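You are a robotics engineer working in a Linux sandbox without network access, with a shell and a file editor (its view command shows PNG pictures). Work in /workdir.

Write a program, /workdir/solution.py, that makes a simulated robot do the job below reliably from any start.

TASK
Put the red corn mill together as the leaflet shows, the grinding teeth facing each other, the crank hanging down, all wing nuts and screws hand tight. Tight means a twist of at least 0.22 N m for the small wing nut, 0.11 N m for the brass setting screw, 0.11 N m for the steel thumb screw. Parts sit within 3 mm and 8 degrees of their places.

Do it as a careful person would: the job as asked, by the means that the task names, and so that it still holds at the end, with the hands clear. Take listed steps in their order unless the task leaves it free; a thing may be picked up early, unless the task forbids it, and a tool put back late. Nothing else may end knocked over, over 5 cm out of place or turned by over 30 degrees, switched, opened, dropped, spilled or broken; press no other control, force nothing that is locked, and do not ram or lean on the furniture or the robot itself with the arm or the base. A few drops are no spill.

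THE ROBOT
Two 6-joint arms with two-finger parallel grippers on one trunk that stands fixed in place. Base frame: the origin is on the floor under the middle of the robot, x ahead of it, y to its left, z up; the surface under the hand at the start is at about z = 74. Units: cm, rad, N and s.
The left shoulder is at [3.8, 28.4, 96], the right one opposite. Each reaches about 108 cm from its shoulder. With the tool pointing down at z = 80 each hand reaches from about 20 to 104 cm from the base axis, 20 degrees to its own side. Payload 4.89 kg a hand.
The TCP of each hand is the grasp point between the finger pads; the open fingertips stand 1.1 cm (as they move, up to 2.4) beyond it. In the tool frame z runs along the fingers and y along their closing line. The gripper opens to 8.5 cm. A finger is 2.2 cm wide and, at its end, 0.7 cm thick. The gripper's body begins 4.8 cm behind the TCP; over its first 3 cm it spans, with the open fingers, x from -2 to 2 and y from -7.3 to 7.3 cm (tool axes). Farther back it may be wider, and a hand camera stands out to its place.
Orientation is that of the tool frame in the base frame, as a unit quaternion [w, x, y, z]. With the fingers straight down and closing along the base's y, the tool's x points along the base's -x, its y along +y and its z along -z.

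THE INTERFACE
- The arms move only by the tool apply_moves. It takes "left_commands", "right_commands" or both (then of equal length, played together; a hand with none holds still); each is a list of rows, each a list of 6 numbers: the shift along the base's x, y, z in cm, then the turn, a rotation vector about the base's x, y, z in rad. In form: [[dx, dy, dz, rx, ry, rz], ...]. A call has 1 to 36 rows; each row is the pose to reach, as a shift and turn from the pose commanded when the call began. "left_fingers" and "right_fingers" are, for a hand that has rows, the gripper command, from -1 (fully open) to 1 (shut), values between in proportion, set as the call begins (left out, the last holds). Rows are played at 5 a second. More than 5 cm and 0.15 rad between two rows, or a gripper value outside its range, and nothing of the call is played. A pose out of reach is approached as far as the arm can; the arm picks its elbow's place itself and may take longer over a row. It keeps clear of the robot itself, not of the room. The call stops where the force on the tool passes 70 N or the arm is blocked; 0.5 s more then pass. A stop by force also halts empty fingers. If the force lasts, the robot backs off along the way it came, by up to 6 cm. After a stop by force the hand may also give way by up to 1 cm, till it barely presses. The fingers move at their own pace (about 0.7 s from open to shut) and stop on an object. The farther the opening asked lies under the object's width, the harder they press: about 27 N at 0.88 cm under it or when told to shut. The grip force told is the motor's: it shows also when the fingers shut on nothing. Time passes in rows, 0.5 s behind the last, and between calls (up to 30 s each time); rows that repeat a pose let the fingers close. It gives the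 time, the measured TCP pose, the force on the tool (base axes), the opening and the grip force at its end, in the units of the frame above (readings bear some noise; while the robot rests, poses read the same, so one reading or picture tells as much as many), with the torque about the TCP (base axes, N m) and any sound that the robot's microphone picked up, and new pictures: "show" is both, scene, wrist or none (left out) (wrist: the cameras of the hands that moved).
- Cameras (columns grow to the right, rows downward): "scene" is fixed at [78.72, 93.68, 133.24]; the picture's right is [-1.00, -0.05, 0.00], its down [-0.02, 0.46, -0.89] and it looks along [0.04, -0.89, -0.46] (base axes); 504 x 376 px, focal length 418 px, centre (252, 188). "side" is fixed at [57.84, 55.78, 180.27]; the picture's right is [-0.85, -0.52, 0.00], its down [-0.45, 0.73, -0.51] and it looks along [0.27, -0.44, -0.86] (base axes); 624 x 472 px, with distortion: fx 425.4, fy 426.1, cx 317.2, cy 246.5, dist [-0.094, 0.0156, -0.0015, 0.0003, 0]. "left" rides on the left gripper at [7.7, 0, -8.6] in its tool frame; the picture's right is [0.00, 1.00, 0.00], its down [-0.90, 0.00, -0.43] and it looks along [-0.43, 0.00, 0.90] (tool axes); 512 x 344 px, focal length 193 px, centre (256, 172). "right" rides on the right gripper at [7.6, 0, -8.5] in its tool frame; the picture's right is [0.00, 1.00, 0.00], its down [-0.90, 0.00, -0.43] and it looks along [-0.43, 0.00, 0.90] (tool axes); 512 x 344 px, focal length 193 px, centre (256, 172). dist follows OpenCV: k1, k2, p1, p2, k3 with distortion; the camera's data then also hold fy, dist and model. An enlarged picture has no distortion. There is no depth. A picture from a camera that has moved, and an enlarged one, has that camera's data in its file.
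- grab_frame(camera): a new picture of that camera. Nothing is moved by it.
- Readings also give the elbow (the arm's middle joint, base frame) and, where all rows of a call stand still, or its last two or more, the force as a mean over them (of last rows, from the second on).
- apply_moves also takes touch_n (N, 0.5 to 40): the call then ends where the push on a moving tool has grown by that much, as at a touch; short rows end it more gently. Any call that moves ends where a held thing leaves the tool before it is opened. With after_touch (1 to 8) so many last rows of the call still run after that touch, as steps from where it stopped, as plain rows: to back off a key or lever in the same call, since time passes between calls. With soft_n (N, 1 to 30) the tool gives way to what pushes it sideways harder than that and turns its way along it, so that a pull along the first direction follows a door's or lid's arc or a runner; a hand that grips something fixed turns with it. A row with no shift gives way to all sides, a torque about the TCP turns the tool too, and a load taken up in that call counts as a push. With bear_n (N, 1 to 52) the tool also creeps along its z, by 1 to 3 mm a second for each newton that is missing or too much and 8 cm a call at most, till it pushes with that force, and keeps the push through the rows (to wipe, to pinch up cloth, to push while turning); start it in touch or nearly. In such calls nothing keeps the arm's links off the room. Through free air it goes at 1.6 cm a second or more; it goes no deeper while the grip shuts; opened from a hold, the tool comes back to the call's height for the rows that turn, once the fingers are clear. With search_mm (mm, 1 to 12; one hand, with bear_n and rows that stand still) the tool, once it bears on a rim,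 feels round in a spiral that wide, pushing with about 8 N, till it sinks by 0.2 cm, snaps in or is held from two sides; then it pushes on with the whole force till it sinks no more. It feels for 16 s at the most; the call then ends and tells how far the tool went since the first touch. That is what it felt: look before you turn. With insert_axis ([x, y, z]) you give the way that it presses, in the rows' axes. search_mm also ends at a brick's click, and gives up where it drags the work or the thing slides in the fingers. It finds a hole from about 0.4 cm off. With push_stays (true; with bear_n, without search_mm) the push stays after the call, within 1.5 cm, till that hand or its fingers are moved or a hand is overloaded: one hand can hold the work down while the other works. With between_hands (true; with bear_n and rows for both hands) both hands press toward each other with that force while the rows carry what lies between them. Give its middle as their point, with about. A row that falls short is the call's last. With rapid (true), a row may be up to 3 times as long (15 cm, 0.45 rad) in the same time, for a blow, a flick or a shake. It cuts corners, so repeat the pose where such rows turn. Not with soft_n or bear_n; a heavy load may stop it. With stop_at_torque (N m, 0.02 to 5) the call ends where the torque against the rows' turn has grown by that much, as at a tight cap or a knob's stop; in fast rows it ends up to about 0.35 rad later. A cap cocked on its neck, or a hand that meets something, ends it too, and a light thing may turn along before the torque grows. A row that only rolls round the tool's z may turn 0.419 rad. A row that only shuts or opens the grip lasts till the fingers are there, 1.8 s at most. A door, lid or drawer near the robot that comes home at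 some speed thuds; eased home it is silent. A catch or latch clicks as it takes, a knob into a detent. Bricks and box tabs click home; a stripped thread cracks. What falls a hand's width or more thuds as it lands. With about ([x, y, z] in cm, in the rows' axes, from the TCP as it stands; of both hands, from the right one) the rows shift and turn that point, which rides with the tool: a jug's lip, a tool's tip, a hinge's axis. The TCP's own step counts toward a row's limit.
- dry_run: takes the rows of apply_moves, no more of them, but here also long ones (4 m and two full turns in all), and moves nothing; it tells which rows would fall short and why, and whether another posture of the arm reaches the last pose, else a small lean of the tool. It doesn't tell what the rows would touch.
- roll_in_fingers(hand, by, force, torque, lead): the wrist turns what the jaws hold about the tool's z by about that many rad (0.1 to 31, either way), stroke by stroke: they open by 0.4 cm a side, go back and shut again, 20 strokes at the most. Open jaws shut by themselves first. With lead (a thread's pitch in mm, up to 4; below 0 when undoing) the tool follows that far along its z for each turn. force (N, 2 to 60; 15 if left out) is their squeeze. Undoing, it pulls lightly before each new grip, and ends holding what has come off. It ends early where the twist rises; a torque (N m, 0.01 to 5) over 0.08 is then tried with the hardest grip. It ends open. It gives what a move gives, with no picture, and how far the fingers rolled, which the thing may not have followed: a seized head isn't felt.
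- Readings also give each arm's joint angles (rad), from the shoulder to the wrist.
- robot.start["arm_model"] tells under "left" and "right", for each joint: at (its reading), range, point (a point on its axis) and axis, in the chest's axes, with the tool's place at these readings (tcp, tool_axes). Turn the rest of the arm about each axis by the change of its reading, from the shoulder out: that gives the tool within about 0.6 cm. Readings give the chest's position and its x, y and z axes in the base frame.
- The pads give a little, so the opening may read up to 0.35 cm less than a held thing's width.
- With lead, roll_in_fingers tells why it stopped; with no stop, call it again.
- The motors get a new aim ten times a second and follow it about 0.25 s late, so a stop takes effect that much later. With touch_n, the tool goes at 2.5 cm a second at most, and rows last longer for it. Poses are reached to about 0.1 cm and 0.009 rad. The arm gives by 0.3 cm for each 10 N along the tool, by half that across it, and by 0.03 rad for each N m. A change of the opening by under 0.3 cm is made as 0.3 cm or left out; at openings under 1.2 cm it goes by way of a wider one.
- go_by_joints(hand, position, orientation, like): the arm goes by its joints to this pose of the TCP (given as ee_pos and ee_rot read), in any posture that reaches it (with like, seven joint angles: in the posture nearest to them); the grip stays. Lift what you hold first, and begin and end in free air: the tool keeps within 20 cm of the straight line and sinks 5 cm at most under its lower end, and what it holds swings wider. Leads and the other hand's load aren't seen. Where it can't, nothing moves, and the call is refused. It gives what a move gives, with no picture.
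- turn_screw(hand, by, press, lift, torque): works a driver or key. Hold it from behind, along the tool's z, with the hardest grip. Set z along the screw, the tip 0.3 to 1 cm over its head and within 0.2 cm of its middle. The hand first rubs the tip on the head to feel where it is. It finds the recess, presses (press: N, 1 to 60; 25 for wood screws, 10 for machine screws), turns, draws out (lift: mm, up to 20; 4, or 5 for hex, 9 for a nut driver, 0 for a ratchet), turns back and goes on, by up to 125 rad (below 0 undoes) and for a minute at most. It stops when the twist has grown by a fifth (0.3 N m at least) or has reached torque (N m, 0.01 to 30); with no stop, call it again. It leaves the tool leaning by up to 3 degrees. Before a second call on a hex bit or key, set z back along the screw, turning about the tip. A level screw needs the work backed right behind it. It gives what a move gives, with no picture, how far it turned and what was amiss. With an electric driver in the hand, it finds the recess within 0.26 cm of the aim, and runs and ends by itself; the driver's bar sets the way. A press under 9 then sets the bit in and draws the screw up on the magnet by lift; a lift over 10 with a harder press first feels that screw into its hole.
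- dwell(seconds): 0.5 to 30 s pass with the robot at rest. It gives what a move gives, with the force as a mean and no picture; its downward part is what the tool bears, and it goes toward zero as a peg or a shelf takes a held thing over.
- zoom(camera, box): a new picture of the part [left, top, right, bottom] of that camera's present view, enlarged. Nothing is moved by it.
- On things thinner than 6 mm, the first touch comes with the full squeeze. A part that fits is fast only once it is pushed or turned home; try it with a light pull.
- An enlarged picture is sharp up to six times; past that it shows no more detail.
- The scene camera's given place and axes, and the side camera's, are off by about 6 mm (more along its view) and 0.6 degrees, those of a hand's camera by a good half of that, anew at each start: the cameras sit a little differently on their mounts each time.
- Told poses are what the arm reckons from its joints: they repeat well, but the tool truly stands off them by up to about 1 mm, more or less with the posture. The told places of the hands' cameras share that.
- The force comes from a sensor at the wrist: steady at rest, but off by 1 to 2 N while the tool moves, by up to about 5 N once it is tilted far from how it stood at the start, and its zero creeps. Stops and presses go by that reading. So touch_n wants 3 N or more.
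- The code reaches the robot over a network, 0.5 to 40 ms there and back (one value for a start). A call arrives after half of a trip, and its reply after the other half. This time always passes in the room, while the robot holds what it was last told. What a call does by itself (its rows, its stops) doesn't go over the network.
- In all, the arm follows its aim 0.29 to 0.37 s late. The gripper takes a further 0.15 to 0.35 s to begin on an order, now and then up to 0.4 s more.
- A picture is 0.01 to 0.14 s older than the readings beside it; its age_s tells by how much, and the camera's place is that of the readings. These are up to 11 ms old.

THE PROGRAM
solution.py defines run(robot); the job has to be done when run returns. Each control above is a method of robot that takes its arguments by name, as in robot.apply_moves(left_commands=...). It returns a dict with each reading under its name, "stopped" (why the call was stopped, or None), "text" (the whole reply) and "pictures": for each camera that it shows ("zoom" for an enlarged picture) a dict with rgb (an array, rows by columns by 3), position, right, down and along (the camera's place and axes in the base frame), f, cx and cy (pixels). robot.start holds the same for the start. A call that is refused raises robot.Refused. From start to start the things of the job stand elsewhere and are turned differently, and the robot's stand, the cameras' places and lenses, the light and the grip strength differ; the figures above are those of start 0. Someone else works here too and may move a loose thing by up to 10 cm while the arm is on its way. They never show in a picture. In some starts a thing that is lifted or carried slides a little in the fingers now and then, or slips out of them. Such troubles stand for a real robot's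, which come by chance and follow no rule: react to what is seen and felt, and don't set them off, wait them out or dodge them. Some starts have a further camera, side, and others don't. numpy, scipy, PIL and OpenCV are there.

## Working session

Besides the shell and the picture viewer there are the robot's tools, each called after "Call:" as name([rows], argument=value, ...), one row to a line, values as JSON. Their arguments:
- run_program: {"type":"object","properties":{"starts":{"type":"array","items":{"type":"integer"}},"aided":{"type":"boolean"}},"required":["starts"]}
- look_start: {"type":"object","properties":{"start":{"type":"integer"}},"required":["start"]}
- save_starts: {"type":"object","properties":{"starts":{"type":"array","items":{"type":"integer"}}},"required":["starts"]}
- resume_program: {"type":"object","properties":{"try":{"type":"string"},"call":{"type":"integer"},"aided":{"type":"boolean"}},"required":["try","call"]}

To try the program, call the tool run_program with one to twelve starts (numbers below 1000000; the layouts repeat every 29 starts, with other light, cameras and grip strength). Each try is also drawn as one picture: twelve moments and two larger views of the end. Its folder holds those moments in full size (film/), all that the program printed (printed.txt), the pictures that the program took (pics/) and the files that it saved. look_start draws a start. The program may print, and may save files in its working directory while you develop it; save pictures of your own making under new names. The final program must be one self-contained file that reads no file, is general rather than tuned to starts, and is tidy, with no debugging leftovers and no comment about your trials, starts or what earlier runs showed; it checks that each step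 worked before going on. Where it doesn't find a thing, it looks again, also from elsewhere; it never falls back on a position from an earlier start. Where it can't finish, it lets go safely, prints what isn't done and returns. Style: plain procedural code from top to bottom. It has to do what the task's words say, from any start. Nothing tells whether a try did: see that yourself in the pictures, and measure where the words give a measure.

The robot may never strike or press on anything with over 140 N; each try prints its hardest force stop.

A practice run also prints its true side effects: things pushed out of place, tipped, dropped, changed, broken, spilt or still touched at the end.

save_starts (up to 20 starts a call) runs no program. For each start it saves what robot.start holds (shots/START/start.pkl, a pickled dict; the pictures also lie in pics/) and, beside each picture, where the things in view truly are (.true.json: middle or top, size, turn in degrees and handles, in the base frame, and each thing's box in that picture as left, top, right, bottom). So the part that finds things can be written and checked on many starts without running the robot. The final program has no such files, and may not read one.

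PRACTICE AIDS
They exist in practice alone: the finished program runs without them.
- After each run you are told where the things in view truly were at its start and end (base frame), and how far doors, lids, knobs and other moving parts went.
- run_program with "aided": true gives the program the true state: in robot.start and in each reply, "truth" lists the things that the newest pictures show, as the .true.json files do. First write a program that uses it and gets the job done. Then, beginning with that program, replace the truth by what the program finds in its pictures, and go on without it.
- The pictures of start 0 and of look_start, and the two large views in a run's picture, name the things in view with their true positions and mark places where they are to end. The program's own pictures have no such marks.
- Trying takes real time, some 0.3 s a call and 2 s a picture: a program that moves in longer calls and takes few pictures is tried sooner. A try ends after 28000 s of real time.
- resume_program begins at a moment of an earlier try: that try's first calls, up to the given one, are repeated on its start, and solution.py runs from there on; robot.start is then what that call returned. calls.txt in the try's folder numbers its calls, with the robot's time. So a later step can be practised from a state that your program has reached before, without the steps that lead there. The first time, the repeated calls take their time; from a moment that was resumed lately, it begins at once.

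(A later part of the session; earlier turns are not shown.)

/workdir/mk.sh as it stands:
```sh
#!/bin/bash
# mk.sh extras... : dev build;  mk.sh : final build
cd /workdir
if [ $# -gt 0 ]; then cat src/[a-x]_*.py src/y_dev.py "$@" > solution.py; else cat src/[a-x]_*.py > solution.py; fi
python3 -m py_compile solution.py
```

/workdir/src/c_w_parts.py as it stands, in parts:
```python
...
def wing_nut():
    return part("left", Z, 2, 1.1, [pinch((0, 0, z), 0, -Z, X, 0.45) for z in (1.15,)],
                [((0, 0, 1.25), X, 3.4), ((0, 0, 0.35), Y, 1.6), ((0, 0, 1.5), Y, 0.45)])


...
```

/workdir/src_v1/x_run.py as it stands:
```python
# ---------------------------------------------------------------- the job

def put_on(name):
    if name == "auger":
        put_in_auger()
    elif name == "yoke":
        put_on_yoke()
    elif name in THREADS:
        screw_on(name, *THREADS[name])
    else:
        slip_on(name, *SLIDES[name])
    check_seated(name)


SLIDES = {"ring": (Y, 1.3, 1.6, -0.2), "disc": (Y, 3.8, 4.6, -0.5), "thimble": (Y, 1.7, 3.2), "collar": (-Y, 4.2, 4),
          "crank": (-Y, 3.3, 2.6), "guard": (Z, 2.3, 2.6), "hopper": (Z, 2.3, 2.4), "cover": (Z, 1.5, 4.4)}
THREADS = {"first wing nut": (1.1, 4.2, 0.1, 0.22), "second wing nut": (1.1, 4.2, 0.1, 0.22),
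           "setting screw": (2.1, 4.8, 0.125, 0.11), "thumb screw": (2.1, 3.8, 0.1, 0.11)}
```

```bash
cd /workdir; cat src/f_find.py src/g_handle.py
```

```text
# ---------------------------------------------------------------- finding things

TABLE = vec(60, -58), vec(110, 48)  # the corners of the part of the table that the hands can work on
STATIONS = [((84, 6), (0.45, -0.3, -1), 58), ((88, 14), (0.12, -0.1, -1), 48), ((84, 10), (0.3, -0.9, -1), 56)]


@cache
def rests(name):
    """The poses in which a part can lie still on a flat top, and the one in which it is laid out."""
    middle = middle_of(name, shift())
    faces = ConvexHull(SHAPES[name]["triangles"].reshape(-1, 3) - middle).equations
    steady = ((-faces[:, :3] * faces[:, 3:]) @ faces[:, :3].T + faces[:, 3]).max(1) < 0.01
    alike = turns(PARTS[name]["axis"], 72) if name in NEARLY_ROUND else PARTS[name]["turns"]
    poses = [LAID_OUT[name]]
    for face in sorted(faces[steady], key=lambda face: -face[3]):
        T = inv(aim(middle - face[:3] * face[3], -face[:3], X + 0.6 * Y + 0.3 * Z))
        if not any(abs(T[2, 3] - U[2, 3]) < 0.4 and (T @ turn)[2, :3] @ U[2, :3] > 0.97
                   for U in poses for turn in alike):
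            poses.append(T)
    return poses


def turned_round(name, poses):
    """Resting poses in steps round the vertical."""
    return [turn @ T for T in poses
            for turn in turns(Z, 1 if name in NEARLY_ROUND and abs(T[2, :3] @ PARTS[name]["axis"]) > 0.99 else 36)]


def coarseness(name):
    return np.clip(radius_of(name) / 11, 0.25, 0.9)


def candidates(name, poses, pictures, low, high, heights=(0, 1)):
    """The likeliest poses of a thing that rests in one of some ways over a rectangle of the table, best first."""
    step, count = coarseness(name), np.ceil((high - low) / 26.1)
    cell = (high - low) / count
    changes = np.concatenate([np.pad(grid(-cell / 2, cell / 2, step), ((0, 0), (0, 4))) + (0, 0, z, 0, 0, 0)
                              for z in heights]).astype(np.float32)
    options = []
    for middle in low + (grid((0, 0), count - 1, 1) + 0.5) * cell:
        for rest in poses:
            T = moved(rest, (*middle - middle_of(name, rest)[:2], link["table"]))
            scores = np.mean([match(picture, name, T, shift(), changes, step) for picture in pictures], 0)
            for _ in range(3):
                best = scores.argmax()
                options.append((scores[best], moved(T, changes[best, :3])))
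                scores[np.abs(changes[:, 0] - changes[best, 0]) + np.abs(changes[:, 1] - changes[best, 1]) < 2.5] = -1
    return [T for _, T in sorted(options, key=lambda option: -option[0])]


def best_fits(name, guesses, pictures, tilt=0.02, count=8):
    """Measures the first few guesses that differ and are not where other things are. The best fit comes first."""
    step, tried, fits = coarseness(name), [], []
    others = [points_of(thing) for thing in where if thing in (*SEATS, "mill") and thing != name]
    taken = cKDTree(np.concatenate([np.zeros((1, 3)), *others]))
    for T in guesses:
        free = np.mean(taken.query(apply(T, SHAPES[name]["points"]), distance_upper_bound=1)[0] < 0.35) < 0.2
        if free and all(distance(T, U) > 1.5 * step or angle(T, U) > 0.3 for U in tried):
            tried.append(T)
            spread = (step / 2, step / 2, 0.05 + 2.5 * tilt, tilt, tilt, max(tilt, 0.06))
            fits.append(measure(name, T, pictures, spread, pose(middle_of(name, T))))
            if len(fits) == count:
                break
    return sorted(fits, key=lambda fit: -fit[2])


def spot(name, poses, pictures, low, high):
    return best_fits(name, candidates(name, turned_round(name, poses), pictures, low, high), pictures)


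def overview(station, low, high):
    """Pictures of a rectangle of the table from both hands, which stand at one of several pairs of stations."""
    point, direction, away = STATIONS[station]
    for hand, side in SIDE.items():
        point_here = vec(point[0], point[1] * side, link["table"])
        go_to_any(hand, (T for farther in (0, -5, 5) for T in view_poses(
            hand, point_here, vec(*direction) * (1, side, 1), away + farther, [-X, side * Y, -side * Y])))
    corners = [(x, y, link["table"] + z) for x in (low[0], high[0]) for y in (low[1], high[1]) for z in (0, 8)]
    return [panorama(hand, corners) for hand in hands]


def with_teeth_in_front(picture, T):
    """The ring's pose, turned over if need be: on the face with the teeth the brightness flickers."""
    front = (eye(picture) - T)[:3, 3] @ T[:3, 1] > 0
    circle = np.array([apply(turn, (3.4, 0.69 * front, 0)) for turn in turns(Y, 400)])
    at = pixels(picture, apply(inv(eye(picture)) @ T, circle))
    light = cv2.remap(picture["image"][..., 0], np.float32(at[None]), None, cv2.INTER_LINEAR)[0]
    flicker = np.percentile(np.abs(light[4:] - light[:-4]) / (light[4:] + light[:-4] + 6), 40)
    return T if (flicker > 0.032) == front else T @ shift(y=0.69) @ spin(Z, np.pi)


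def closest_fit(name, guesses, pictures):
    """The pose that fits close pictures best, with its turn about the part's axis; None if the part is not there."""
    axis = PARTS[name]["axis"]
    fits = best_fits(name, guesses, pictures, 0.08, 16)
    fits = best_fits(name, [fit[0] for fit in fits[:4]], pictures, 0.05)
    if not fits:
        return None
    T = max(fits, key=lambda fit: np.mean(fit[1]) + fit[2])[0]
    fits = [measure(name, T @ turn, pictures, (0.08, 0.08, 0.08, *(0.02 + 0.05 * np.abs(axis))))
            for turn in turns(axis, 1 if name in ROUND else 24)]
    merits = [np.mean(found) + score + 0.02 * (angle(T, U) < 0.15) for U, found, score in fits]
    T, found, _ = fits[np.argmax(merits)]
    if np.mean(found) < 0.55:
        return None
    return with_teeth_in_front(pictures[0], T) if name == "ring" else T


def inspect(name, T, guesses=None):
    """Looks closely at a place where a part may be, and works out how it lies. Tells whether it is there."""
    hand = PARTS[name]["hand"] if guesses else "left" if T[1, 3] > 0 else "right"
    park(other(hand))
    where[name] = T
    pictures = [look_at(hand, name, along=1.5 * T[:3, 1] * (name == "ring"), margin=1)]
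    pictures.append(look_at(hand, name, across=eye(pictures[0])[:3, 2], margin=1))
    middle = middle_of(name, where.pop(name))[:2]
    guesses = guesses or candidates(name, turned_round(name, rests(name)), pictures, middle - 3, middle + 3,
                                    np.arange(0, 2.6, 1 / 3))
    T = closest_fit(name, [T, *guesses], pictures)
    if T is not None:
        where[name] = T
    return T is not None


def find(name, near=None):
    """Looks for a part from one pair of stations after another: round a place, and all over the table."""
    areas = [TABLE] if near is None else [(near[:2] - 13, near[:2] + 13), TABLE]
    for station in range(len(STATIONS)):
        for low, high in areas:
            tried = []
            for T, _, score in spot(name, rests(name), overview(station, low, high), low, high):
                middle = middle_of(name, T)
                if score > 0.16 and len(tried) < 2 and all(np.linalg.norm(middle - m) > 2.5 for m in tried):
                    tried.append(middle)
                    if inspect(name, T):
                        return
    raise Setback(f"the {name} is not to be seen")


def place_mill(T):
    where.update(mill=T, board=T, backdrop=T)
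    link["table"] = T[2, 3] - 16.5


def calibrate(pictures):
    """Works out the mill's pose, and how the cameras truly sit on the hands, from how the mill shows in pictures."""
    mill, points = where["mill"], SHAPES["mill"]["points"]
    points = points[points[:, 2] > -4][::40]
    for picture in pictures:
        if "mill" not in picture:
            T, found, _ = measure("mill", mill, [picture], [0.5] * 3 + [0.015] * 3, mill @ shift(y=-4))
            picture["mill"] = pixels(picture, apply(inv(eye(picture)) @ T, points)) if found[0] > 0.55 else None
    pictures = [picture for picture in pictures if picture["mill"] is not None]
    spread = np.r_[2, 2, 2, 0.01, 0.01, 0.1, ([0.35] * 3 + [0.006] * 3) * 2, [0.04] * 3 * len(pictures)]

    def misfit(x):
        lenses = {"left": nudge(x[6:12]), "right": nudge(x[12:18])}
        errors = [pixels(p, apply(inv(moved(p["told"], sag) @ lenses[p["hand"]]) @ mill @ nudge(x), points)) - p["mill"]
                  for p, sag in zip(pictures, x[18:].reshape(-1, 3))]
        return np.r_[np.ravel(errors), x / spread]

    x = least_squares(misfit, 0 * spread, x_scale=spread).x
    hands["left"]["lens"], hands["right"]["lens"] = nudge(x[6:12]), nudge(x[12:18])
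    place_mill(mill @ nudge(x))
    return [picture["hand"] for picture in pictures]


def find_mill():
    """Finds the mill and checks the cameras against it. Gives the pictures of the whole table."""
    for station in range(len(STATIONS)):
        pictures = overview(station, *TABLE)
        fits = spot("mill", [shift(z=16.5)], pictures[:1], *TABLE)
        if fits and fits[0][2] > 0.25:
            break
    else:
        raise Setback("the mill is not to be seen")
    place_mill(fits[0][0])
    calibrate(pictures)
    views, body = list(pictures), points_of("mill")
    sights = [((0.8, -0.5, -0.8), -Y), ((0.1, -0.35, -1), -X), ((0.25, -1, -0.55), Y), ((0.5, -0.7, -0.55), Z)]
    for hand, side in SIDE.items():
        for direction, up in np.array(sights) * (1, side, 1):
            go_to_any(hand, [T for away in (24, 28, 33)
                             for T in view_poses(hand, apply(where["mill"], (0, -4, 1)), direction, away, [up, Z, -X])])
            views.append(snapshot(hand, body[body[:, 2] > where["mill"][2, 3] - 4]))
        park(hand)
    if min(map(calibrate(views).count, hands)) < 3:
        raise Setback("the mill does not show clearly")
    return pictures


def note_holder(name):
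    """A part that stands as it does in its holder tells where that holder is."""
    level = np.abs((where[name] - moved(LAID_OUT[name], (link["table"] + 1) * Z))[2]).max() < 0.4
    if level and name + " holder" in SHAPES:
        where[name + " holder"] = where[name]


def survey():
    """Finds the mill and all its parts."""
    where.clear()
    pictures = find_mill()
    for name, rest in LAID_OUT.items():
        fits = spot(name, [rest], pictures, *TABLE)
        if fits and fits[0][2] > 0.25:
            where[name] = fits[0][0]
            note_holder(name)
    for name in LAID_OUT:
        if name not in where or (name == "ring" and not inspect(name, where[name])):
            find(name)
        note_holder(name)


# ---------------------------------------------------------------- taking, handing over and letting go

def opening_for(thickness):
    return float(np.clip(thickness + 1.4, 2.4, 8.5))


@cache
def final_grips(name):
    """The grips in which a part can be put on: the tool's pose in the part's frame, the thickness, and a merit."""
    return [(turn @ T, thickness, -0.1 * rank) for rank, (T, thickness) in enumerate(PARTS[name]["grips"])
            for turn in PARTS[name]["turns"]]


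@cache
def spare_grips(name):
    """All the grips round a part's pinches in which only the pads touch it."""
    points, grips = SHAPES[name]["points"], []
    for point, closing, thickness in PARTS[name]["pinches"]:
        frame = aim(point, closing, PARTS[name]["axis"] + 0.001 * vec(*point)) @ spin(X, np.pi / 2)
        states = [(0, thickness + 0.25)] + [(way, opening_for(thickness)) for way in (0, 2, 5)]
        for turn in (a @ b for a in turns(Y, 24) for b in turns(Z, 2)):
            for depth in (0.2, 0.5, 0.9):
                T = frame @ turn @ shift(z=depth - fingertip(thickness))
                if all(gripper_gaps(back(T, way), opening, points).min() > 0.02 for way, opening in states):
                    merit = 0.8 * depth - 0.1 * np.linalg.norm(point - points.mean(0))
                    grips += [(alike @ T, thickness, merit) for alike in PARTS[name]["turns"]]
    return grips


def fit_together(a, b):
    """Whether two grippers can hold a part at once, and either can come and go while the other holds it."""
    def clear(held, T, opening):
        one, two = (held[0], round(held[1], 1)), (T, round(opening, 1))
        return all(gripper_gaps(*u, apply(v[0], gripper_shape(v[1])["points"])).min() > 0.15
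                   for u, v in ((one, two), (two, one)))

    return a[0][:3, 2] @ b[0][:3, 2] < 0.3 and clear(a, *b[:2]) and all(
        clear(held, back(T, way), opening_for(thickness))
        for way in (0, 2.5, 5) for held, (T, thickness, _) in ((a, b), (b, a)))


def choices(name, hand):
    """The kinds of grip that a hand may take a part in, the most useful first, each with the tries that it is worth.

    The other hand should hold it so that the hand that puts it on can take over."""
    if hand == PARTS[name]["hand"]:
        return [(final_grips(name), lambda grip: True, 2), (spare_grips(name), lambda grip: True, 0)]
    return [(spare_grips(name), lambda grip: any(fit_together(grip, final) for final in final_grips(name)), 0),
            (spare_grips(name), lambda grip: True, 0)]


def least_comfort(hand, states, around):
    """The least comfort of some (tool pose, opening) pairs; it gives up at the first that will not do."""
    least = np.inf
    for T, opening in states:
        least = min(least, comfort(hand, T, opening, around))
        if least < 0.5:
            return -np.inf
    return least


def on_its_way(name):
    """Whether a part is between its standoff and its seat."""
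    before, beside, askew = off_seat(name)
    return -0.6 < before < PARTS[name]["standoff"] + 0.2 and beside < 0.9 and askew < 0.5


def best_grasp(name, hand, grips, useful):
    """The grip that suits best for taking a part from where it rests, or None."""
    around, options = surroundings(hand, [name], alone=True), []
    away = way_out(name) if on_its_way(name) else Z
    for grip in sorted(grips, key=lambda grip: (where[name] @ grip[0])[:3, 2] @ away - grip[2]):
        T, opening = where[name] @ grip[0], opening_for(grip[1])
        states = [(T, grip[1]), (T, opening), (back(T, 2), opening), (back(T, 5), opening), (moved(T, 2 * away), grip[1])]
        score = least_comfort(hand, states, around) if T[2, 2] < 0.2 else -np.inf
        if score > 0 and useful(grip):
            options.append((score + grip[2], grip))
            if len(options) == 40:
                break
    return max(options, key=lambda option: option[0], default=(0, None))[1]


def see_lying(name, pictures, doubt):
    """Measures a resting part; it has to show in the newest picture."""
    spread = (doubt, doubt, 0.08, 0.015, 0.015, 0.05)
    T, found, _ = measure(name, where[name], pictures, spread, pose(middle_of(name, where[name])))
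    if found[-1] < 0.3:
        raise Setback(f"the {name} is not where it was")
    where[name] = T


def close_on(hand, name, grip, tries):
    set_fingers(hand, 0)
    if abs(width(hand) - grip[1]) > min(0.35, 0.6 * grip[1]):
        raise Setback(f"the {name} is not between the fingers")
    hands[hand].update(load=name, grip=inv(grip[0]), tries=tries)


def let_go(hand, opening, way=5):
    hands[hand]["load"] = None
    glide(hand, [tool(hand)])
    set_fingers(hand, opening)
    go(hand, back(tool(hand), way), speed=1.5)


def pick_up(name):
    """Takes a part from where it rests, with whichever hand can. Gives that hand."""
    own = PARTS[name]["hand"]
    for hand, kind in ((own, 0), (other(own), 0), (own, 1), (other(own), 1)):
        grips, useful, tries = choices(name, hand)[kind]
        grip = best_grasp(name, hand, grips, useful)
        if grip:
            break
    else:
        raise Setback(f"there is no room to take the {name}")
    park(other(hand))
    set_fingers(hand, opening_for(grip[1]))
    lens = back(where[name] @ grip[0], 5) @ hands[hand]["mount"]
    pictures = [look_at(hand, name, unit((where[name] - lens)[:3, 3]))]
    see_lying(name, pictures, 0.25)
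    travel(hand, back(where[name] @ grip[0], 5))
    pictures.append(snapshot(hand, points_of(name)))
    see_lying(name, pictures, 0.15)
    go(hand, where[name] @ grip[0], speed=0.5, touch_n=8)
    see_lying(name, [snapshot(hand, points_of(name))], 0.03)
    close_on(hand, name, grip, tries)
    withdraw(hand)
    return hand


def withdraw(hand):
    """Takes a load that has just been gripped off what it rests on; if it holds fast, it is let go."""
    name, start = hands[hand]["load"], tool(hand)
    if on_its_way(name):
        target = moved(start, way_out(name) * (PARTS[name]["standoff"] + 0.5 - off_seat(name)[0]))
        if glide(hand, [target], speed=0.5, touch_n=25):
            let_go(hand, opening_for(width(hand)))
            raise Setback(f"the {name} does not come off")
    else:
        free = comfort(hand, moved(start, 4 * Z), width(hand), surroundings(hand)) > 2
        go(hand, moved(start, (4 if free else 2) * Z), speed=1)


def see_grip(hand, pictures, doubt):
    """Measures where a load truly is; the last picture is its own hand's. Tells whether it sits as it did."""
    name = hands[hand]["load"]
    true_tool = pictures[-1]["told"] @ inv(hands[hand]["mount"])
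    guess, tips = true_tool @ hands[hand]["grip"], true_tool @ shift(z=1.5)
    fits = [measure(name, guess, pictures, (doubt, 0.1, doubt, 0.02, doubt / 4, 0.02), tips)]
    if np.mean(fits[0][1]) < 0.66:
        slides = [tips @ pose((0, 0, z), a * Y) @ inv(tips) @ guess for z in (0, 1) for a in np.linspace(-1, 1, 9)]
        fits += [measure(name, T, pictures, (0.4, 0.1, 0.4, 0.03, 0.08, 0.03), tips) for T in slides]
    T, found, _ = max(fits, key=lambda fit: np.mean(fit[1]) + fit[2] + 0.04 * (fit is fits[0]))
    if np.mean(found) < 0.45:
        raise Setback(f"the {name} does not show between the fingers")
    where[name] = T
    slid = np.linalg.norm(apply(T @ inv(guess), tips[:3, 3]) - tips[:3, 3]) > 0.15 or angle(T, guess) > 0.06
    if slid:
        hands[hand]["grip"] = inv(true_tool) @ T
    return not slid


def best_meeting(giver, held, grip):
    """The pose of a load at which the other hand takes it over most easily in some grip, and how easily."""
    name, taker = hands[giver]["load"], other(giver)
    line = (held[0] - grip[0])[:3, 2] * SIDE[giver]
    centred = inv(aim((held[0] + grip[0])[:3, 3] / 2, line, X + 0.6 * Y + 0.3 * Z))
    arounds = {hand: surroundings(hand, [name], alone=True) for hand in hands}
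    best = -np.inf, None
    for offset in ((-14, 0, 8), (-17, 0, 14), (-22, 0, 20)):
        for turn in (spin(Z, a) @ BACKWARD @ turn for a in (0, 0.45, -0.45) for turn in turns(Z, 12)):
            T = pose(where["mill"][:3, 3] + offset) @ turn @ centred
            score = least_comfort(taker, [(back(T @ grip[0], way), 8.5) for way in (0, 15, 7)], arounds[taker])
            if score > best[0]:
                score = min(score, least_comfort(giver, [(back(T @ held[0], way), 8.5) for way in (0, 15, 7)],
                                                 arounds[giver]))
            if score > best[0]:
                around = surroundings(taker, [name], [T @ held[0]], alone=True)
                room = clearance(giver, reach(giver, T @ held[0]), held[1], arounds[giver], load_points(giver))
                if room > 2 and comfort(taker, back(T @ grip[0], 15), 8.5, around) > 2:
                    best = score, T
    return best


def plan_hand_over(giver):
    name = hands[giver]["load"]
    held = inv(hands[giver]["grip"]), width(giver), 0
    for grips, useful, tries in choices(name, other(giver)):
        options = []
        for grip in sorted(grips, key=lambda grip: 0.5 * held[0][:3, 2] @ grip[0][:3, 2] - grip[2]):
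            if fit_together(held, grip) and useful(grip):
                score, T = best_meeting(giver, held, grip)
                options.append((score + grip[2], T, grip, tries))
                if score > 4 or len(options) == 12:
                    break
        if any(option[1] is not None for option in options):
            return max(options, key=lambda option: option[0])[1:]
    raise Setback(f"the {name} cannot be handed over")


def hand_over(giver):
    """Passes a load to the other hand. Gives that hand."""
    name, taker = hands[giver]["load"], other(giver)
    park(taker)
    meeting, grip, tries = plan_hand_over(giver)
    travel(giver, meeting @ inv(hands[giver]["grip"]))
    set_fingers(taker, opening_for(grip[1]))
    travel(taker, back(where[name] @ grip[0], 15))
    for way, doubt in ((9, 0.35), (4, 0.15)):
        go(taker, back(where[name] @ grip[0], way), speed=1.5)
        see_grip(giver, [snapshot(hand, points_of(name)) for hand in (taker, giver)], doubt)
        if not fit_together((inv(hands[giver]["grip"]), width(giver), 0), grip):
            raise Setback(f"the {name} has slid in the fingers")
    go(taker, where[name] @ grip[0], speed=0.5, touch_n=8)
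    close_on(taker, name, grip, tries)
    let_go(giver, opening_for(width(giver)), 15)
    park(giver)
    return taker


def put_down(hand):
    """Lowers a load onto a free part of the table and lets go of it."""
    name, around, load = hands[hand]["load"], surroundings(hand), load_points(hand)
    places = grid((70, 0), (95, 45), 5) * (1, SIDE[hand])
    targets = [aim((*place, link["table"] + max(load[:, 2].max(), 2.5) + 3), -Z, -X) for place in places]
    targets = [T for T in targets if reach(hand, T) is not None]
    target = max(targets, key=lambda T: clearance(hand, reach(hand, T), 8.5, around, load) - abs(T[0, 3] - 80) / 50)
    travel(hand, target)
    glide(hand, [moved(target, (link["table"] + 2.7 - target[2, 3]) * Z)], speed=0.4, touch_n=5)
    let_go(hand, opening_for(width(hand)))
    return name
```

```bash
cd /workdir; cat src/h_fit.py src/i_screw.py src/x_run.py src/y_dev.py xz.py p.sh ol.py
```

```text
# ---------------------------------------------------------------- putting parts on

def watch(hand, name, later):
    """Takes the free hand to where its camera looks at a part's seat, clear of the other hand's later poses."""
    side = -SIDE[hand]
    point = seat_of(name)[:3, 3] + 2 * side * Y
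    directions = vec((0.15, 0.35, -1), (0.4, 0.45, -1), (0.7, 0.6, -1), (0.3, 0.9, -1), (0.4, 1, -0.6), (0.2, 1, -0.3))
    go_to_any(hand, (T for direction in directions * (1, side, 1) for away in (25, 29)
                     for T in view_poses(hand, point, direction, away, [side * Y, -X, X, Z])), later)


def registered(hand, name):
    """A picture of a part at the mill, with the camera's pose corrected by how the part's carrier shows in it."""
    carrier, seat = CARRIERS.get(name, "mill"), seat_of(name)
    body = points_of(carrier)
    gaps = np.linalg.norm(body - seat[:3, 3], axis=1)
    picture = snapshot(hand, np.r_[points_of(name), body[gaps < gaps.min() + 3.5]])
    seen = measure(carrier, where[carrier], [picture], [0.06] * 3 + [0.001] * 3, seat)[0]
    picture["told"] = where[carrier] @ inv(seen) @ picture["told"]
    return picture


def both_views(name):
    hand = PARTS[name]["hand"]
    return [registered(other(hand), name), registered(hand, name)]


def look_again(name):
    """Measures a part that has been let go at the mill. Gives how far its hand truly stands off its told place."""
    hand, pictures = PARTS[name]["hand"], both_views(name)
    spread = (0.15, 0.15, 0.15, *(0.03 + 0.04 * np.abs(PARTS[name]["axis"])))
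    T, found, _ = measure(name, where[name], pictures, spread)
    if max(found) < 0.45:
        raise Setback(f"the {name} does not show on the mill")
    where[name] = T
    return (pictures[1]["told"] @ inv(hands[hand]["mount"]) - tool(hand))[:3, 3]


def easiest_way_in(name):
    """The tool's pose on the seated part that is easiest with the present grip, and a pose behind it."""
    part, out = PARTS[name], way_out(name)
    hand, around = part["hand"], surroundings(part["hand"], alone=True)
    options = []
    for rank, turn in enumerate(part["turns"]):
        home = seat_of(name) @ turn @ inv(hands[hand]["grip"])
        score = min(comfort(hand, moved(home, out * way), width(hand), around)
                    for way in (max(part["depth"], 0) + 0.2, part["standoff"] + 1))
        options.append((min(score, 4.2 if name in ROUND else 2) - 0.001 * rank, home))
    score, home = max(options, key=lambda option: option[0])
    if score < -1:
        raise Setback(f"there is no room to put on the {name} as it is held")
    return [home, back(home, 6)]


def line_up(name):
    """Brings the held part before its seat. Gives the tool's pose with the part seated."""
    hand, standoff, out = PARTS[name]["hand"], PARTS[name]["standoff"], way_out(name)
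    for _ in range(4):
        poses = best_stroke(name, inv(hands[hand]["grip"])) if name in THREADS else easiest_way_in(name)
        seat = poses[0] @ hands[hand]["grip"]
        travel(hand, moved(poses[0], out * (standoff + 1)))
        watch(other(hand), name, poses)
        for doubt in (0.35, 0.15):
            if not see_grip(hand, both_views(name), doubt):
                break
            home = (pose((seat - where[name])[:3, 3]) if name in THREADS else seat @ inv(where[name])) @ hands[hand]["goal"]
            go(hand, moved(home, out * standoff), speed=1)
        else:
            return home
    raise Setback(f"the {name} keeps sliding in the fingers")


def push_to(hand, home, out, depth, force=10):
    """Pushes along the way in, down to a depth before home (below zero: beyond it) or till something resists."""
    glide(hand, [moved(home, out * depth)], speed=0.35, touch_n=force)
    if (tool(hand) - home)[:3, 3] @ out > max(depth, 0) + 0.25:
        raise Setback(f"the {hand} hand meets resistance too early")


def set_on(name):
    """Takes the held part as far toward its seat as its grip allows, and lets go of it."""
    part, out = PARTS[name], way_out(name)
    hand, home = part["hand"], line_up(name)
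    if name in THREADS:
        start_thread(name, home)
    elif name == "auger":
        push_to(hand, home, out, 12, 15)
        see_grip(hand, both_views(name), 0.15)
        push_to(hand, nearest_seat(name) @ inv(where[name]) @ hands[hand]["goal"], out, part["depth"], 15)
    else:
        push_to(hand, home, out, part["depth"])
    let_go(hand, width(hand) + part["slack"], 3 if name == "yoke" or name in THREADS else 5)


def push_auger_home():
    """A new grip on the auger's square takes it the rest of the way."""
    hand, out = PARTS["auger"]["hand"], way_out("auger")
    look_again("auger")
    grip = leaning((0, 1.85, 0), 0.9, X, (-35,), (Y,), 1.6)[0]
    home, before = seat_of("auger") @ grip[0], off_seat("auger")[0]
    grip = inv(nearest_seat("auger")) @ home, grip[1]
    set_fingers(hand, 3.2)
    travel(hand, back(where["auger"] @ grip[0], 4))
    go(hand, where["auger"] @ grip[0], speed=0.5, touch_n=8)
    close_on(hand, "auger", grip, 0)
    home = moved(home, np.cross(out, np.cross((where["auger"] - seat_of("auger"))[:3, 3], out)))
    go(hand, moved(home, out * before), speed=0.5)
    push_to(hand, home, out, -0.5, 15)
    let_go(hand, 3)


def push_yoke_home():
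    """There is no room for a finger behind a seated yoke, so the back of a finger pushes it the last bit."""
    hand, out = PARTS["yoke"]["hand"], way_out("yoke")
    press = seat_of("yoke") @ leaning((0, 2.12, 0), 0.3, Y, (-20,), (-X,), 0)[0][0]
    set_fingers(hand, 0)
    travel(hand, back(moved(press, out * 1.8), 3))
    go(hand, moved(press, out * 1.8), speed=1)
    push_to(hand, press, out, -0.4)
    go(hand, moved(press, out), back(moved(press, out), 5), speed=1)
    where["yoke"] = nearest_seat("yoke")


# ---------------------------------------------------------------- nuts and screws

def twist(hand):
    """The torque with which the tool turns about its z."""
    return -float(vec(*readings[hand + "_torque"]) @ tool(hand)[:3, 2])


def screwed(grip, by, advance=0.0):
    """How the tool moves, in its own frame, to turn a screw in that it holds in some grip."""
    return inv(grip) @ pose((0, 0, -advance), (0, 0, -by)) @ grip


def roll(hand, grip, by, step, pitch=0.0, **options):
    """Turns the tool about a screw's axis in rows of about that step, and follows the thread."""
    angles = np.linspace(0, by, int(np.ceil(abs(by) / step - 1e-6)) + 1)[1:]
    return play(hand, [hands[hand]["goal"] @ screwed(grip, a, pitch * a / (2 * np.pi)) for a in angles], **options)


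def best_stroke(name, grip):
    """The tool's poses through the easiest stroke of half a turn and a bit more, on a seated screw.

    Where the wrist would pass through its straight posture, the stroke's axis dips a little."""
    hand, seat = PARTS[name]["hand"], seat_of(name)
    around, options = surroundings(hand, [name], alone=True), []
    for dip in (0, 0.03, 0.045, 0.06, 0.08):
        for first in turns(Z, 16):
            start = aim(seat[:3, 3], seat[:3, 2] + dip * Z, X) @ first @ grip
            sweep = [back(start @ screwed(grip, a), way) for way in (0, 4) for a in np.linspace(0, np.pi + 0.5, 9)]
            score = least_comfort(hand, [(T, THREADS[name][2]) for T in sweep], around)
            if score > 0 and np.abs(np.diff([reach(hand, T)[5] for T in sweep[:9]])).max() < 1:
                options.append((score + 0.2 * start[0, 0] - 15 * dip, sweep[::2]))
    if not options:
        raise Setback(f"there is no room to turn the {name}")
    return max(options, key=lambda option: option[0])[1]


def start_thread(name, home):
    """Sets a held screw on its thread and gives it half a turn; a light pull tells whether it has caught."""
    hand, out = PARTS[name]["hand"], way_out(name)
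    glide(hand, [moved(home, out * 0.3)], speed=0.2, touch_n=5)
    if (tool(hand) - home)[:3, 3] @ out > 0.9:
        raise Setback(f"the {name} does not meet its thread")
    roll(hand, inv(hands[hand]["grip"]), np.pi, 0.13, THREADS[name][0] + 0.16, stop_at_torque=0.3)
    turned = tool(hand)
    glide(hand, [moved(turned, 0.5 * out)], speed=0.2, touch_n=5)
    if distance(tool(hand), turned) > 0.35:
        raise Setback(f"the {name} has not caught its thread")
    glide(hand, [turned], speed=0.3)


def tighten(name):
    """Turns a winged nut or screw home by half turns, till it takes half as much twist again as tight."""
    hand, (pitch, tight, opening) = PARTS[name]["hand"], THREADS[name]
    grip, thickness = PARTS[name]["grips"][0]
    sweep = best_stroke(name, grip)
    watch(other(hand), name, sweep)
    sag = look_again(name)
    start = moved(sweep[0], way_out(name) * off_seat(name)[0] - sag)
    wings = start[:3, :2].T @ where[name][:3, 0]
    done = max(0, (np.arctan2(wings[1], wings[0]) + 0.15) % np.pi - 0.15)
    set_fingers(hand, opening)
    travel(hand, back(start @ screwed(grip, done), 3))
    go(hand, start @ screwed(grip, done), speed=0.5, touch_n=8)
    idle = [twist(hand)]
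    for _ in range(20):
        set_fingers(hand, 0)
        if abs(width(hand) - thickness) > 0.3:
            raise Setback(f"the fingers miss the wings of the {name}")
        if roll(hand, grip, np.pi - done, 0.13, pitch, stop_at_torque=0.4 * tight + 0.06):
            break
        set_fingers(hand, opening)
        idle.append(twist(hand))
        roll(hand, grip, -np.pi, np.pi / 8)
        idle.append(twist(hand))
        done = 0
    else:
        raise Setback(f"the {name} does not get tight")
    felt = [0, 0]
    while min(felt[-2:]) < 1.45 * tight:
        if len(felt) > 20:
            raise Setback(f"the {name} does not get tight")
        play(hand, [hands[hand]["goal"] @ screwed(grip, 0.035)] * 2)
        felt.append(twist(hand) - np.median(idle))
    where[name] = aim(seat_of(name)[:3, 3], way_out(name), tool(hand)[:3, 0])
    let_go(hand, opening, 4)
    return felt


# ---------------------------------------------------------------- the job

def holder():
    """The hand that holds a part, or None."""
    return next((hand for hand in hands if hands[hand]["load"]), None)


def is_set_on(name):
    """Whether a part rests on the mill at least as far in as it is taken in its first grip."""
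    before, beside, askew = off_seat(name)
    far = 0.95 if name in THREADS else {"auger": 8.5, "yoke": 1.25}.get(name, 0.27)
    return -0.3 < before < far and beside < 0.27 + 0.06 * before and askew < (0.8 if name == "auger" else 0.15)


def find_again(name):
    """Looks for a part that is not where it should be: on its way to the seat if it was near there, else elsewhere."""
    if name not in where:
        return find(name)
    last, seat, standoff = where[name], nearest_seat(name), PARTS[name]["standoff"]
    before, beside, _ = off_seat(name)
    guesses = [moved(seat, way_out(name) * way) for way in np.arange(0, standoff, 0.5)]
    guesses.sort(key=lambda T: distance(T, last))
    if not (-2 < before < standoff + 4 and beside < 4 and inspect(name, guesses[0], [last, *guesses])):
        where.pop(name, None)
        find(name, middle_of(name, last))


def assemble(name, again):
    """Takes a part from wherever it is to its seat, and checks that it is there."""
    if again and not holder():
        find_again(name)
    if holder() or not is_set_on(name):
        hand = holder() or pick_up(name)
        for _ in range(4):
            if hands[hand]["tries"] <= 0:
                hand = hand_over(hand)
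        if hands[hand]["tries"] <= 0:
            raise Setback(f"the {name} does not come into a grip that will do")
        set_on(name)
    if name in THREADS:
        tighten(name)
    elif name == "auger":
        push_auger_home()
    elif name == "yoke":
        push_yoke_home()
    look_again(name)
    before, beside, askew = off_seat(name)
    if np.hypot(before, beside) > 0.27 or askew > 0.12:
        raise Setback(f"the {name} is not home")


def recover():
    """After a setback: gets empty hands clear, and takes a load off the mill or, if its grip is of no use, puts it down."""
    call("dwell", seconds=1.5)
    for hand, state in hands.items():
        state["goal"] = tool(hand)
        if width(hand) < 0.12:
            state["load"] = None
        if not state["load"] and clearance(hand, joints(hand), width(hand), surroundings(hand)) < 1:
            if readings[hand + "_finger_force"] > 5 and width(hand) > 0.12:
                set_fingers(hand, opening_for(width(hand)))
            glide(hand, [back(tool(hand), 7)], speed=1, touch_n=15)
    hand = holder()
    if hand:
        hands[hand]["tries"] -= 1
        if on_its_way(hands[hand]["load"]):
            withdraw(hand)
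        if hands[hand]["tries"] < -2:
            put_down(hand)


def persist(step, tries):
    """Does a step till it works, recovering after each setback. Tells whether it has worked."""
    for attempt in range(tries):
        try:
            if attempt:
                recover()
            step(attempt > 0)
            return True
        except Setback as trouble:
            print(f"setback: {trouble}")
    return False


def clear_away(_):
    if holder():
        put_down(holder())
    for hand in hands:
        park(hand)


def connect(robot):
    link.update(robot=robot, table=74.0)
    readings.update(robot.start)
    for hand in SIDE:
        mount = inv(tool(hand)) @ told_pose(robot.start["pictures"][hand])
        hands[hand] = {"goal": tool(hand), "mount": mount, "lens": shift(), "load": None}


def run(robot):
    connect(robot)
    left_to_do = list(SEATS)
    if persist(lambda _: survey(), 2):
        while left_to_do and persist(lambda again: assemble(left_to_do[0], again), 10):
            left_to_do.pop(0)
    if left_to_do:
        persist(lambda _: recover(), 1)
    persist(clear_away, 3)
    print("not put on: " + ", ".join(left_to_do) if left_to_do else "the mill is put together")
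# ---------------------------------------------------------------- development aids
import pickle, time, traceback, base64, os
np.set_printoptions(precision=3, suppress=True, linewidth=200)
DEV = {"n": 0, "pic": 0, "truth": {}, "verbose": False}
_call = call


def call(control, **arguments):
    reply = _call(control, **arguments)
    DEV["n"] += 1
    for t in reply.get("truth") or []:
        DEV["truth"].setdefault(t["name"], []).append(t)
    if (reply.get("stopped") and "as was asked" not in reply["stopped"] and "amount asked" not in reply["stopped"]) or DEV["verbose"] or "heard" in reply["text"] or "sound" in reply["text"]:
        hs = [h for h in hands if h + "_commands" in arguments or arguments.get("hand") == h]
        for h in hs:
            print(f"  #{DEV['n']} t={reply['time_s']:.0f} {h[0]} p", vec(*reply[h + "_ee_pos"]), "F", reply[h + "_force"], "T", reply[h + "_torque"],
                  "w", reply[h + "_gripper_width"], reply[h + "_finger_force"], "|",
                  " ".join(l for l in reply["text"].split("\n") if not l.startswith(("left_", "right_", "left joints allow", "right joints allow", "chest", "time_s", "truth")))[:300])
    return reply


def note(name, T, guess, found, pictures):
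    d = inv(guess) @ T
    rel = inv(where["mill"]) @ T if "mill" in where else T
    if name in SEATS and "mill" in where and distance(rel, SEATS[name]) < 22 and T[2, 3] > 84: tag = f"off seat {(rel - SEATS[name])[:3,3].round(2)} {turn_of(rel @ inv(SEATS[name])).round(3)}"
    else: tag = "" if name == "mill" and distance(T, guess) < 0.2 and len(pictures) == 1 else f"at {T[:3,3].round(2)}"
    if name in CARRIERS.values() and len(pictures) == 1 and T[2, 3] > 84: name_ = "mill"; tag = ""
    else: name_ = name
    print(f"  #{DEV['n']} fit {name_} {tag} moved {(T-guess)[:3,3].round(2)} {angle(T, guess):.3f} found {np.round(found,2)} [{pictures[-1].get('id', DEV['pic'])}]")
    ims = []
    for p in pictures:
        if "canvas" not in p:
            p["canvas"] = p["rgb"][:, :, ::-1].copy(); p["id"] = DEV["pic"]; DEV["pic"] += 1
        seen = inv(eye(p)) @ T
        pts = outline(p, SHAPES[name], seen, blockers(p, name))[0]
        im = p["canvas"]
        for u in pixels(p, apply(seen, pts)) + 0.5:
            im[int(u[1]), int(u[0])] = (0, 255, 0) if name != "mill" else (255, 255, 0)
        cv2.imwrite(f"fit{p['id']:03d}.png", im)


_measure = measure
def measure(name, guess, pictures, *a, **k):
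    T, found, score = _measure(name, guess, pictures, *a, **k)
    if not DEV.get("quiet"): note(name, T, guess, found + [score], pictures)
    return T, found, score


def quiet(f, show):
    def g(*a, **k):
        old = DEV.get("quiet"); DEV["quiet"] = True
        try: r = f(*a, **k)
        finally: DEV["quiet"] = old
        if not old: show(r, *a)
        return r
    return g


def brief(T): return f"{T[:3, 3].round(1)} {turn_of(T).round(2)}"
spot = quiet(spot, lambda r, name, *a: print(f"  #{DEV['n']} spot {name}", [f"{brief(T)} {s:.2f}" for T, f, s in r[:1 if not DEV.get('surveyed') else 3]], [round(float(f[2]), 2) for f in r]))
def show_closest(T, name, guesses, pictures):
    DEV["quiet"] = False
    if T is None: print(f"  #{DEV['n']} closest {name}: none"); note(name, guesses[0], guesses[0], [0], pictures)
    else: print(f"  #{DEV['n']} closest {name}", brief(T)); measure(name, T, pictures, [0.01] * 3 + [0.001] * 3)
    DEV["truthful"](name)
closest_fit = quiet(closest_fit, show_closest)
def show_grip(ok, hand, pictures, doubt):
    name = hands[hand]["load"]
    guess = pictures[-1]["told"] @ inv(hands[hand]["mount"]) @ DEV["grip"]
    T, found, score = _measure(name, where[name], pictures, [0.01] * 3 + [0.001] * 3)
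    note(name, where[name], guess, found + [score], pictures)
    if not ok: print("  slid", brief(inv(DEV["grip"] @ inv(hands[hand]["grip"]))))
_see_grip = quiet(see_grip, show_grip)
def see_grip(hand, *a):
    DEV["grip"] = hands[hand]["grip"]
    return _see_grip(hand, *a)
def truthful(name):
    word = {"ring": "ring", "first wing nut": "wing", "second wing nut": "wing", "setting screw": "setting", "thumb screw": "thumb", "hopper": "funnel"}.get(name, name)
    print("  truth", [(t["centre"], t["yaw"]) for t in readings.get("truth") or [] if " " + word in " " + t["name"]])
DEV["truthful"] = truthful
_tighten = tighten
def tighten(*a):
    print("  felt", np.round(_tighten(*a), 2))
_close_on = close_on
def close_on(hand, name, grip, tries):
    try: _close_on(hand, name, grip, tries)
    finally: print(f"  #{DEV['n']} close {hand} {name} w={width(hand)} of {grip[1]} tries {tries} grip {brief(grip[0])} z {tool(hand)[:3, 2].round(2)}")
_recover = recover
def recover():
    save("trouble%d" % DEV["n"])
    _recover()
_assemble = assemble
def assemble(name, again):
    if not again: save(name.split()[0])
    DEV["surveyed"] = True
    if again: truthful(name)
    _assemble(name, again)


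_prepared = prepared
def prepared(raw):
    return {**_prepared(raw), "rgb": np.asarray(raw["rgb"])}


def save(tag):
    state = dict(where=where, hands=hands, link={k: v for k, v in link.items() if k != "robot"}, n=DEV["n"], pic=DEV["pic"], start=link["robot"].start, readings={k: v for k, v in readings.items() if k != "pictures"})
    pickle.dump(state, open(f"state_{tag}.pkl", "wb"))
    print(f"== before {tag} at call {DEV['n']} t={readings['time_s']} cpu={time.process_time():.0f}")


class Proxy:
    def __init__(self, robot, start):
        self._r, self.start = robot, start
    def __getattr__(self, k):
        return getattr(self._r, k)


def restore(robot, path):
    state = pickle.load(open(path, "rb"))
    where.update(state["where"]); hands.update(state["hands"]); link.update(state["link"])
    DEV["n"], DEV["pic"] = state["n"], state["pic"] + 100
    link["robot"] = Proxy(robot, state["start"])
    readings.update(state["start"]); readings.update(robot.start)
    if "left_ee_pos" not in robot.start:
        call("dwell", seconds=0.5)
    for h in hands: hands[h].setdefault("goal", tool(h))


import sys, io
class Tee:
    """all output goes to log.txt; only the last few short lines are printed"""
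    def __init__(self): self.f = open("log.txt", "w"); self.out = sys.stdout
    def write(self, s): self.f.write(s); self.f.flush()
    def flush(self): pass
def logged(run):
    def wrapped(robot):
        sys.stdout = tee = Tee()
        try: run(robot)
        except Exception: traceback.print_exc(file=tee)
        sys.stdout = tee.out
        lines = [l for l in open("log.txt").read().split("\n") if l.startswith(("!!", "the mill is", "Trace", "not put", "setback")) or "Error" in l]
        print("\n".join(l[:150] for l in lines[-6:]))
    return wrapped
run = logged(run)
#!/bin/bash
# prints of a run without the mill's registrations: p.sh RUN[_startN] [width]
for d in /workdir/runs/$(printf %03d $((10#${1%%_*})))_$( [[ $1 == *_* ]] && echo start${1##*_} || echo '*'); do
echo "### $d"; grep -v "fit mill  moved" $( [ -f $d/log.txt ] && echo $d/log.txt || echo $d/printed.txt) | sed 's/| None | *$//; s/  */ /g' | cut -c1-${2:-200}
done
# offline helpers on the current sources
import glob,json,sys,types,subprocess,os
for f in sorted(glob.glob('/workdir/src/[a-y]_*.py')):
    if 'b_old' not in f: exec(open(f).read())
from mont import mont
def rundir(r): return glob.glob(f'/workdir/runs/{r:03d}_*')[0] if isinstance(r,int) else f'/workdir/runs/{r[0]:03d}_start{r[1]}'
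def ostate(r,tag):
    st=pickle.load(open(f'{rundir(r)}/state_{tag}.pkl','rb')); where.clear(); where.update(st['where']); hands.update(st['hands']); link.update(st['link'])
    link['robot']=types.SimpleNamespace(start=st['start']); readings.update(st['start']); readings.update(st.get('readings',{})); return st
def opic(r,n,hand,w=8.5):
    f=glob.glob(f'{rundir(r)}/pics/{n:03d}_*.png')[0]
    raw=json.load(open(f[:-4]+'.json')); raw['rgb']=cv2.imread(f)[:,:,::-1].copy()
    boxes = gripper_boxes(w + 0.1)[:7]
    fingers = shape(*[solid for box in boxes for solid in mirrored(block(*box), 1)])
    return {**prepared(raw), "hand": hand, "told": told_pose(raw),"grippers": [(fingers, inv(hands[hand]["mount"] @ hands[hand]["lens"]))],'age':raw.get('age_s')}
os.makedirs('/workdir/v/o',exist_ok=True); os.chdir('/workdir/v/o')
def opanos(r):
    st=ostate(r,'cal'); pics=[]
    for p in link['pics']:
        pics.append({**p, **prepared({'rgb':p['rgb'],'f':p['f'],'cx':p['centre'][0]+.5,'cy':p['centre'][1]+.5})})
    return pics
```

```bash
cd /workdir; sed -i 's/\[pinch((0, 0, z), 0, -Z, X, 0.45) for z in (1.15,)\]/[pinch((0, 0, 1.15), 0, -Z, X, 0.45)]/' src/c_w_parts.py; ./mk.sh xz.py
```

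```text
(no output)
```

Call:
run_program(starts=[6], aided=true)

```text
start 6: the program ran to its end; ended at 1560 s after 682 calls; force stops 0; side effects: none; picture: runs/025_start6/film.png
truly, at the start (base frame, cm): notched grinding ring middle [80.5, 34.9, 79.0], turned 90.0 degrees; feed auger middle [70.2, 27.4, 77.8], turned 0.0 degrees; hubbed grinding disc middle [80.5, 28.6, 79.1], turned 90.0 degrees; brass thrust thimble middle [82.7, 2.1, 75.8], turned -117.0 degrees; bridge yoke middle [81.7, 22.9, 76.1], turned 111.0 degrees; brass shaft collar middle [70.6, -0.3, 75.4], turned -92.0 degrees; mill crank middle [74.3, -28.3, 75.4], turned -87.0 degrees; arched plate guard middle [70.5, 5.0, 77.6], turned -90.0 degrees; funnel hopper middle [71.3, -46.8, 79.4], turned -90.0 degrees; wooden hopper cover middle [101.2, -36.8, 76.0], turned -68.0 degrees; small wing nut middle [87.6, 31.7, 75.9], turned -91.0 degrees; small wing nut middle [91.5, 30.2, 75.9], turned -90.0 degrees; brass setting screw middle [91.5, 24.2, 77.2], turned -90.0 degrees; steel thumb screw middle [70.5, -14.5, 77.2], turned -90.0 degrees
truly, at the end (base frame, cm): notched grinding ring middle [85.5, -0.1, 90.4], turned 85.0 degrees; feed auger middle [85.5, -6.5, 90.4], turned 176.0 degrees; hubbed grinding disc middle [85.5, 1.5, 90.4], turned 176.0 degrees; brass thrust thimble middle [85.5, 3.3, 90.4], turned 0.0 degrees; bridge yoke middle [85.5, 5.0, 90.4], turned -152.0 degrees; brass shaft collar middle [85.5, -13.8, 90.4], turned -177.0 degrees; mill crank middle [85.4, -18.5, 84.7], turned -93.0 degrees; arched plate guard middle [85.5, -0.5, 95.1], turned -90.0 degrees; funnel hopper middle [85.5, -6.0, 99.3], turned 1.0 degrees; wooden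 hopper cover middle [85.5, -6.0, 105.9], turned -106.0 degrees; small wing nut middle [91.1, 6.2, 90.5], turned 180.0 degrees; small wing nut middle [79.9, 6.2, 90.5], turned 180.0 degrees; brass setting screw middle [85.5, 6.1, 90.4], turned 0.0 degrees; steel thumb screw middle [85.4, -15.5, 93.1], turned 141.0 degrees
the mill is put together
```

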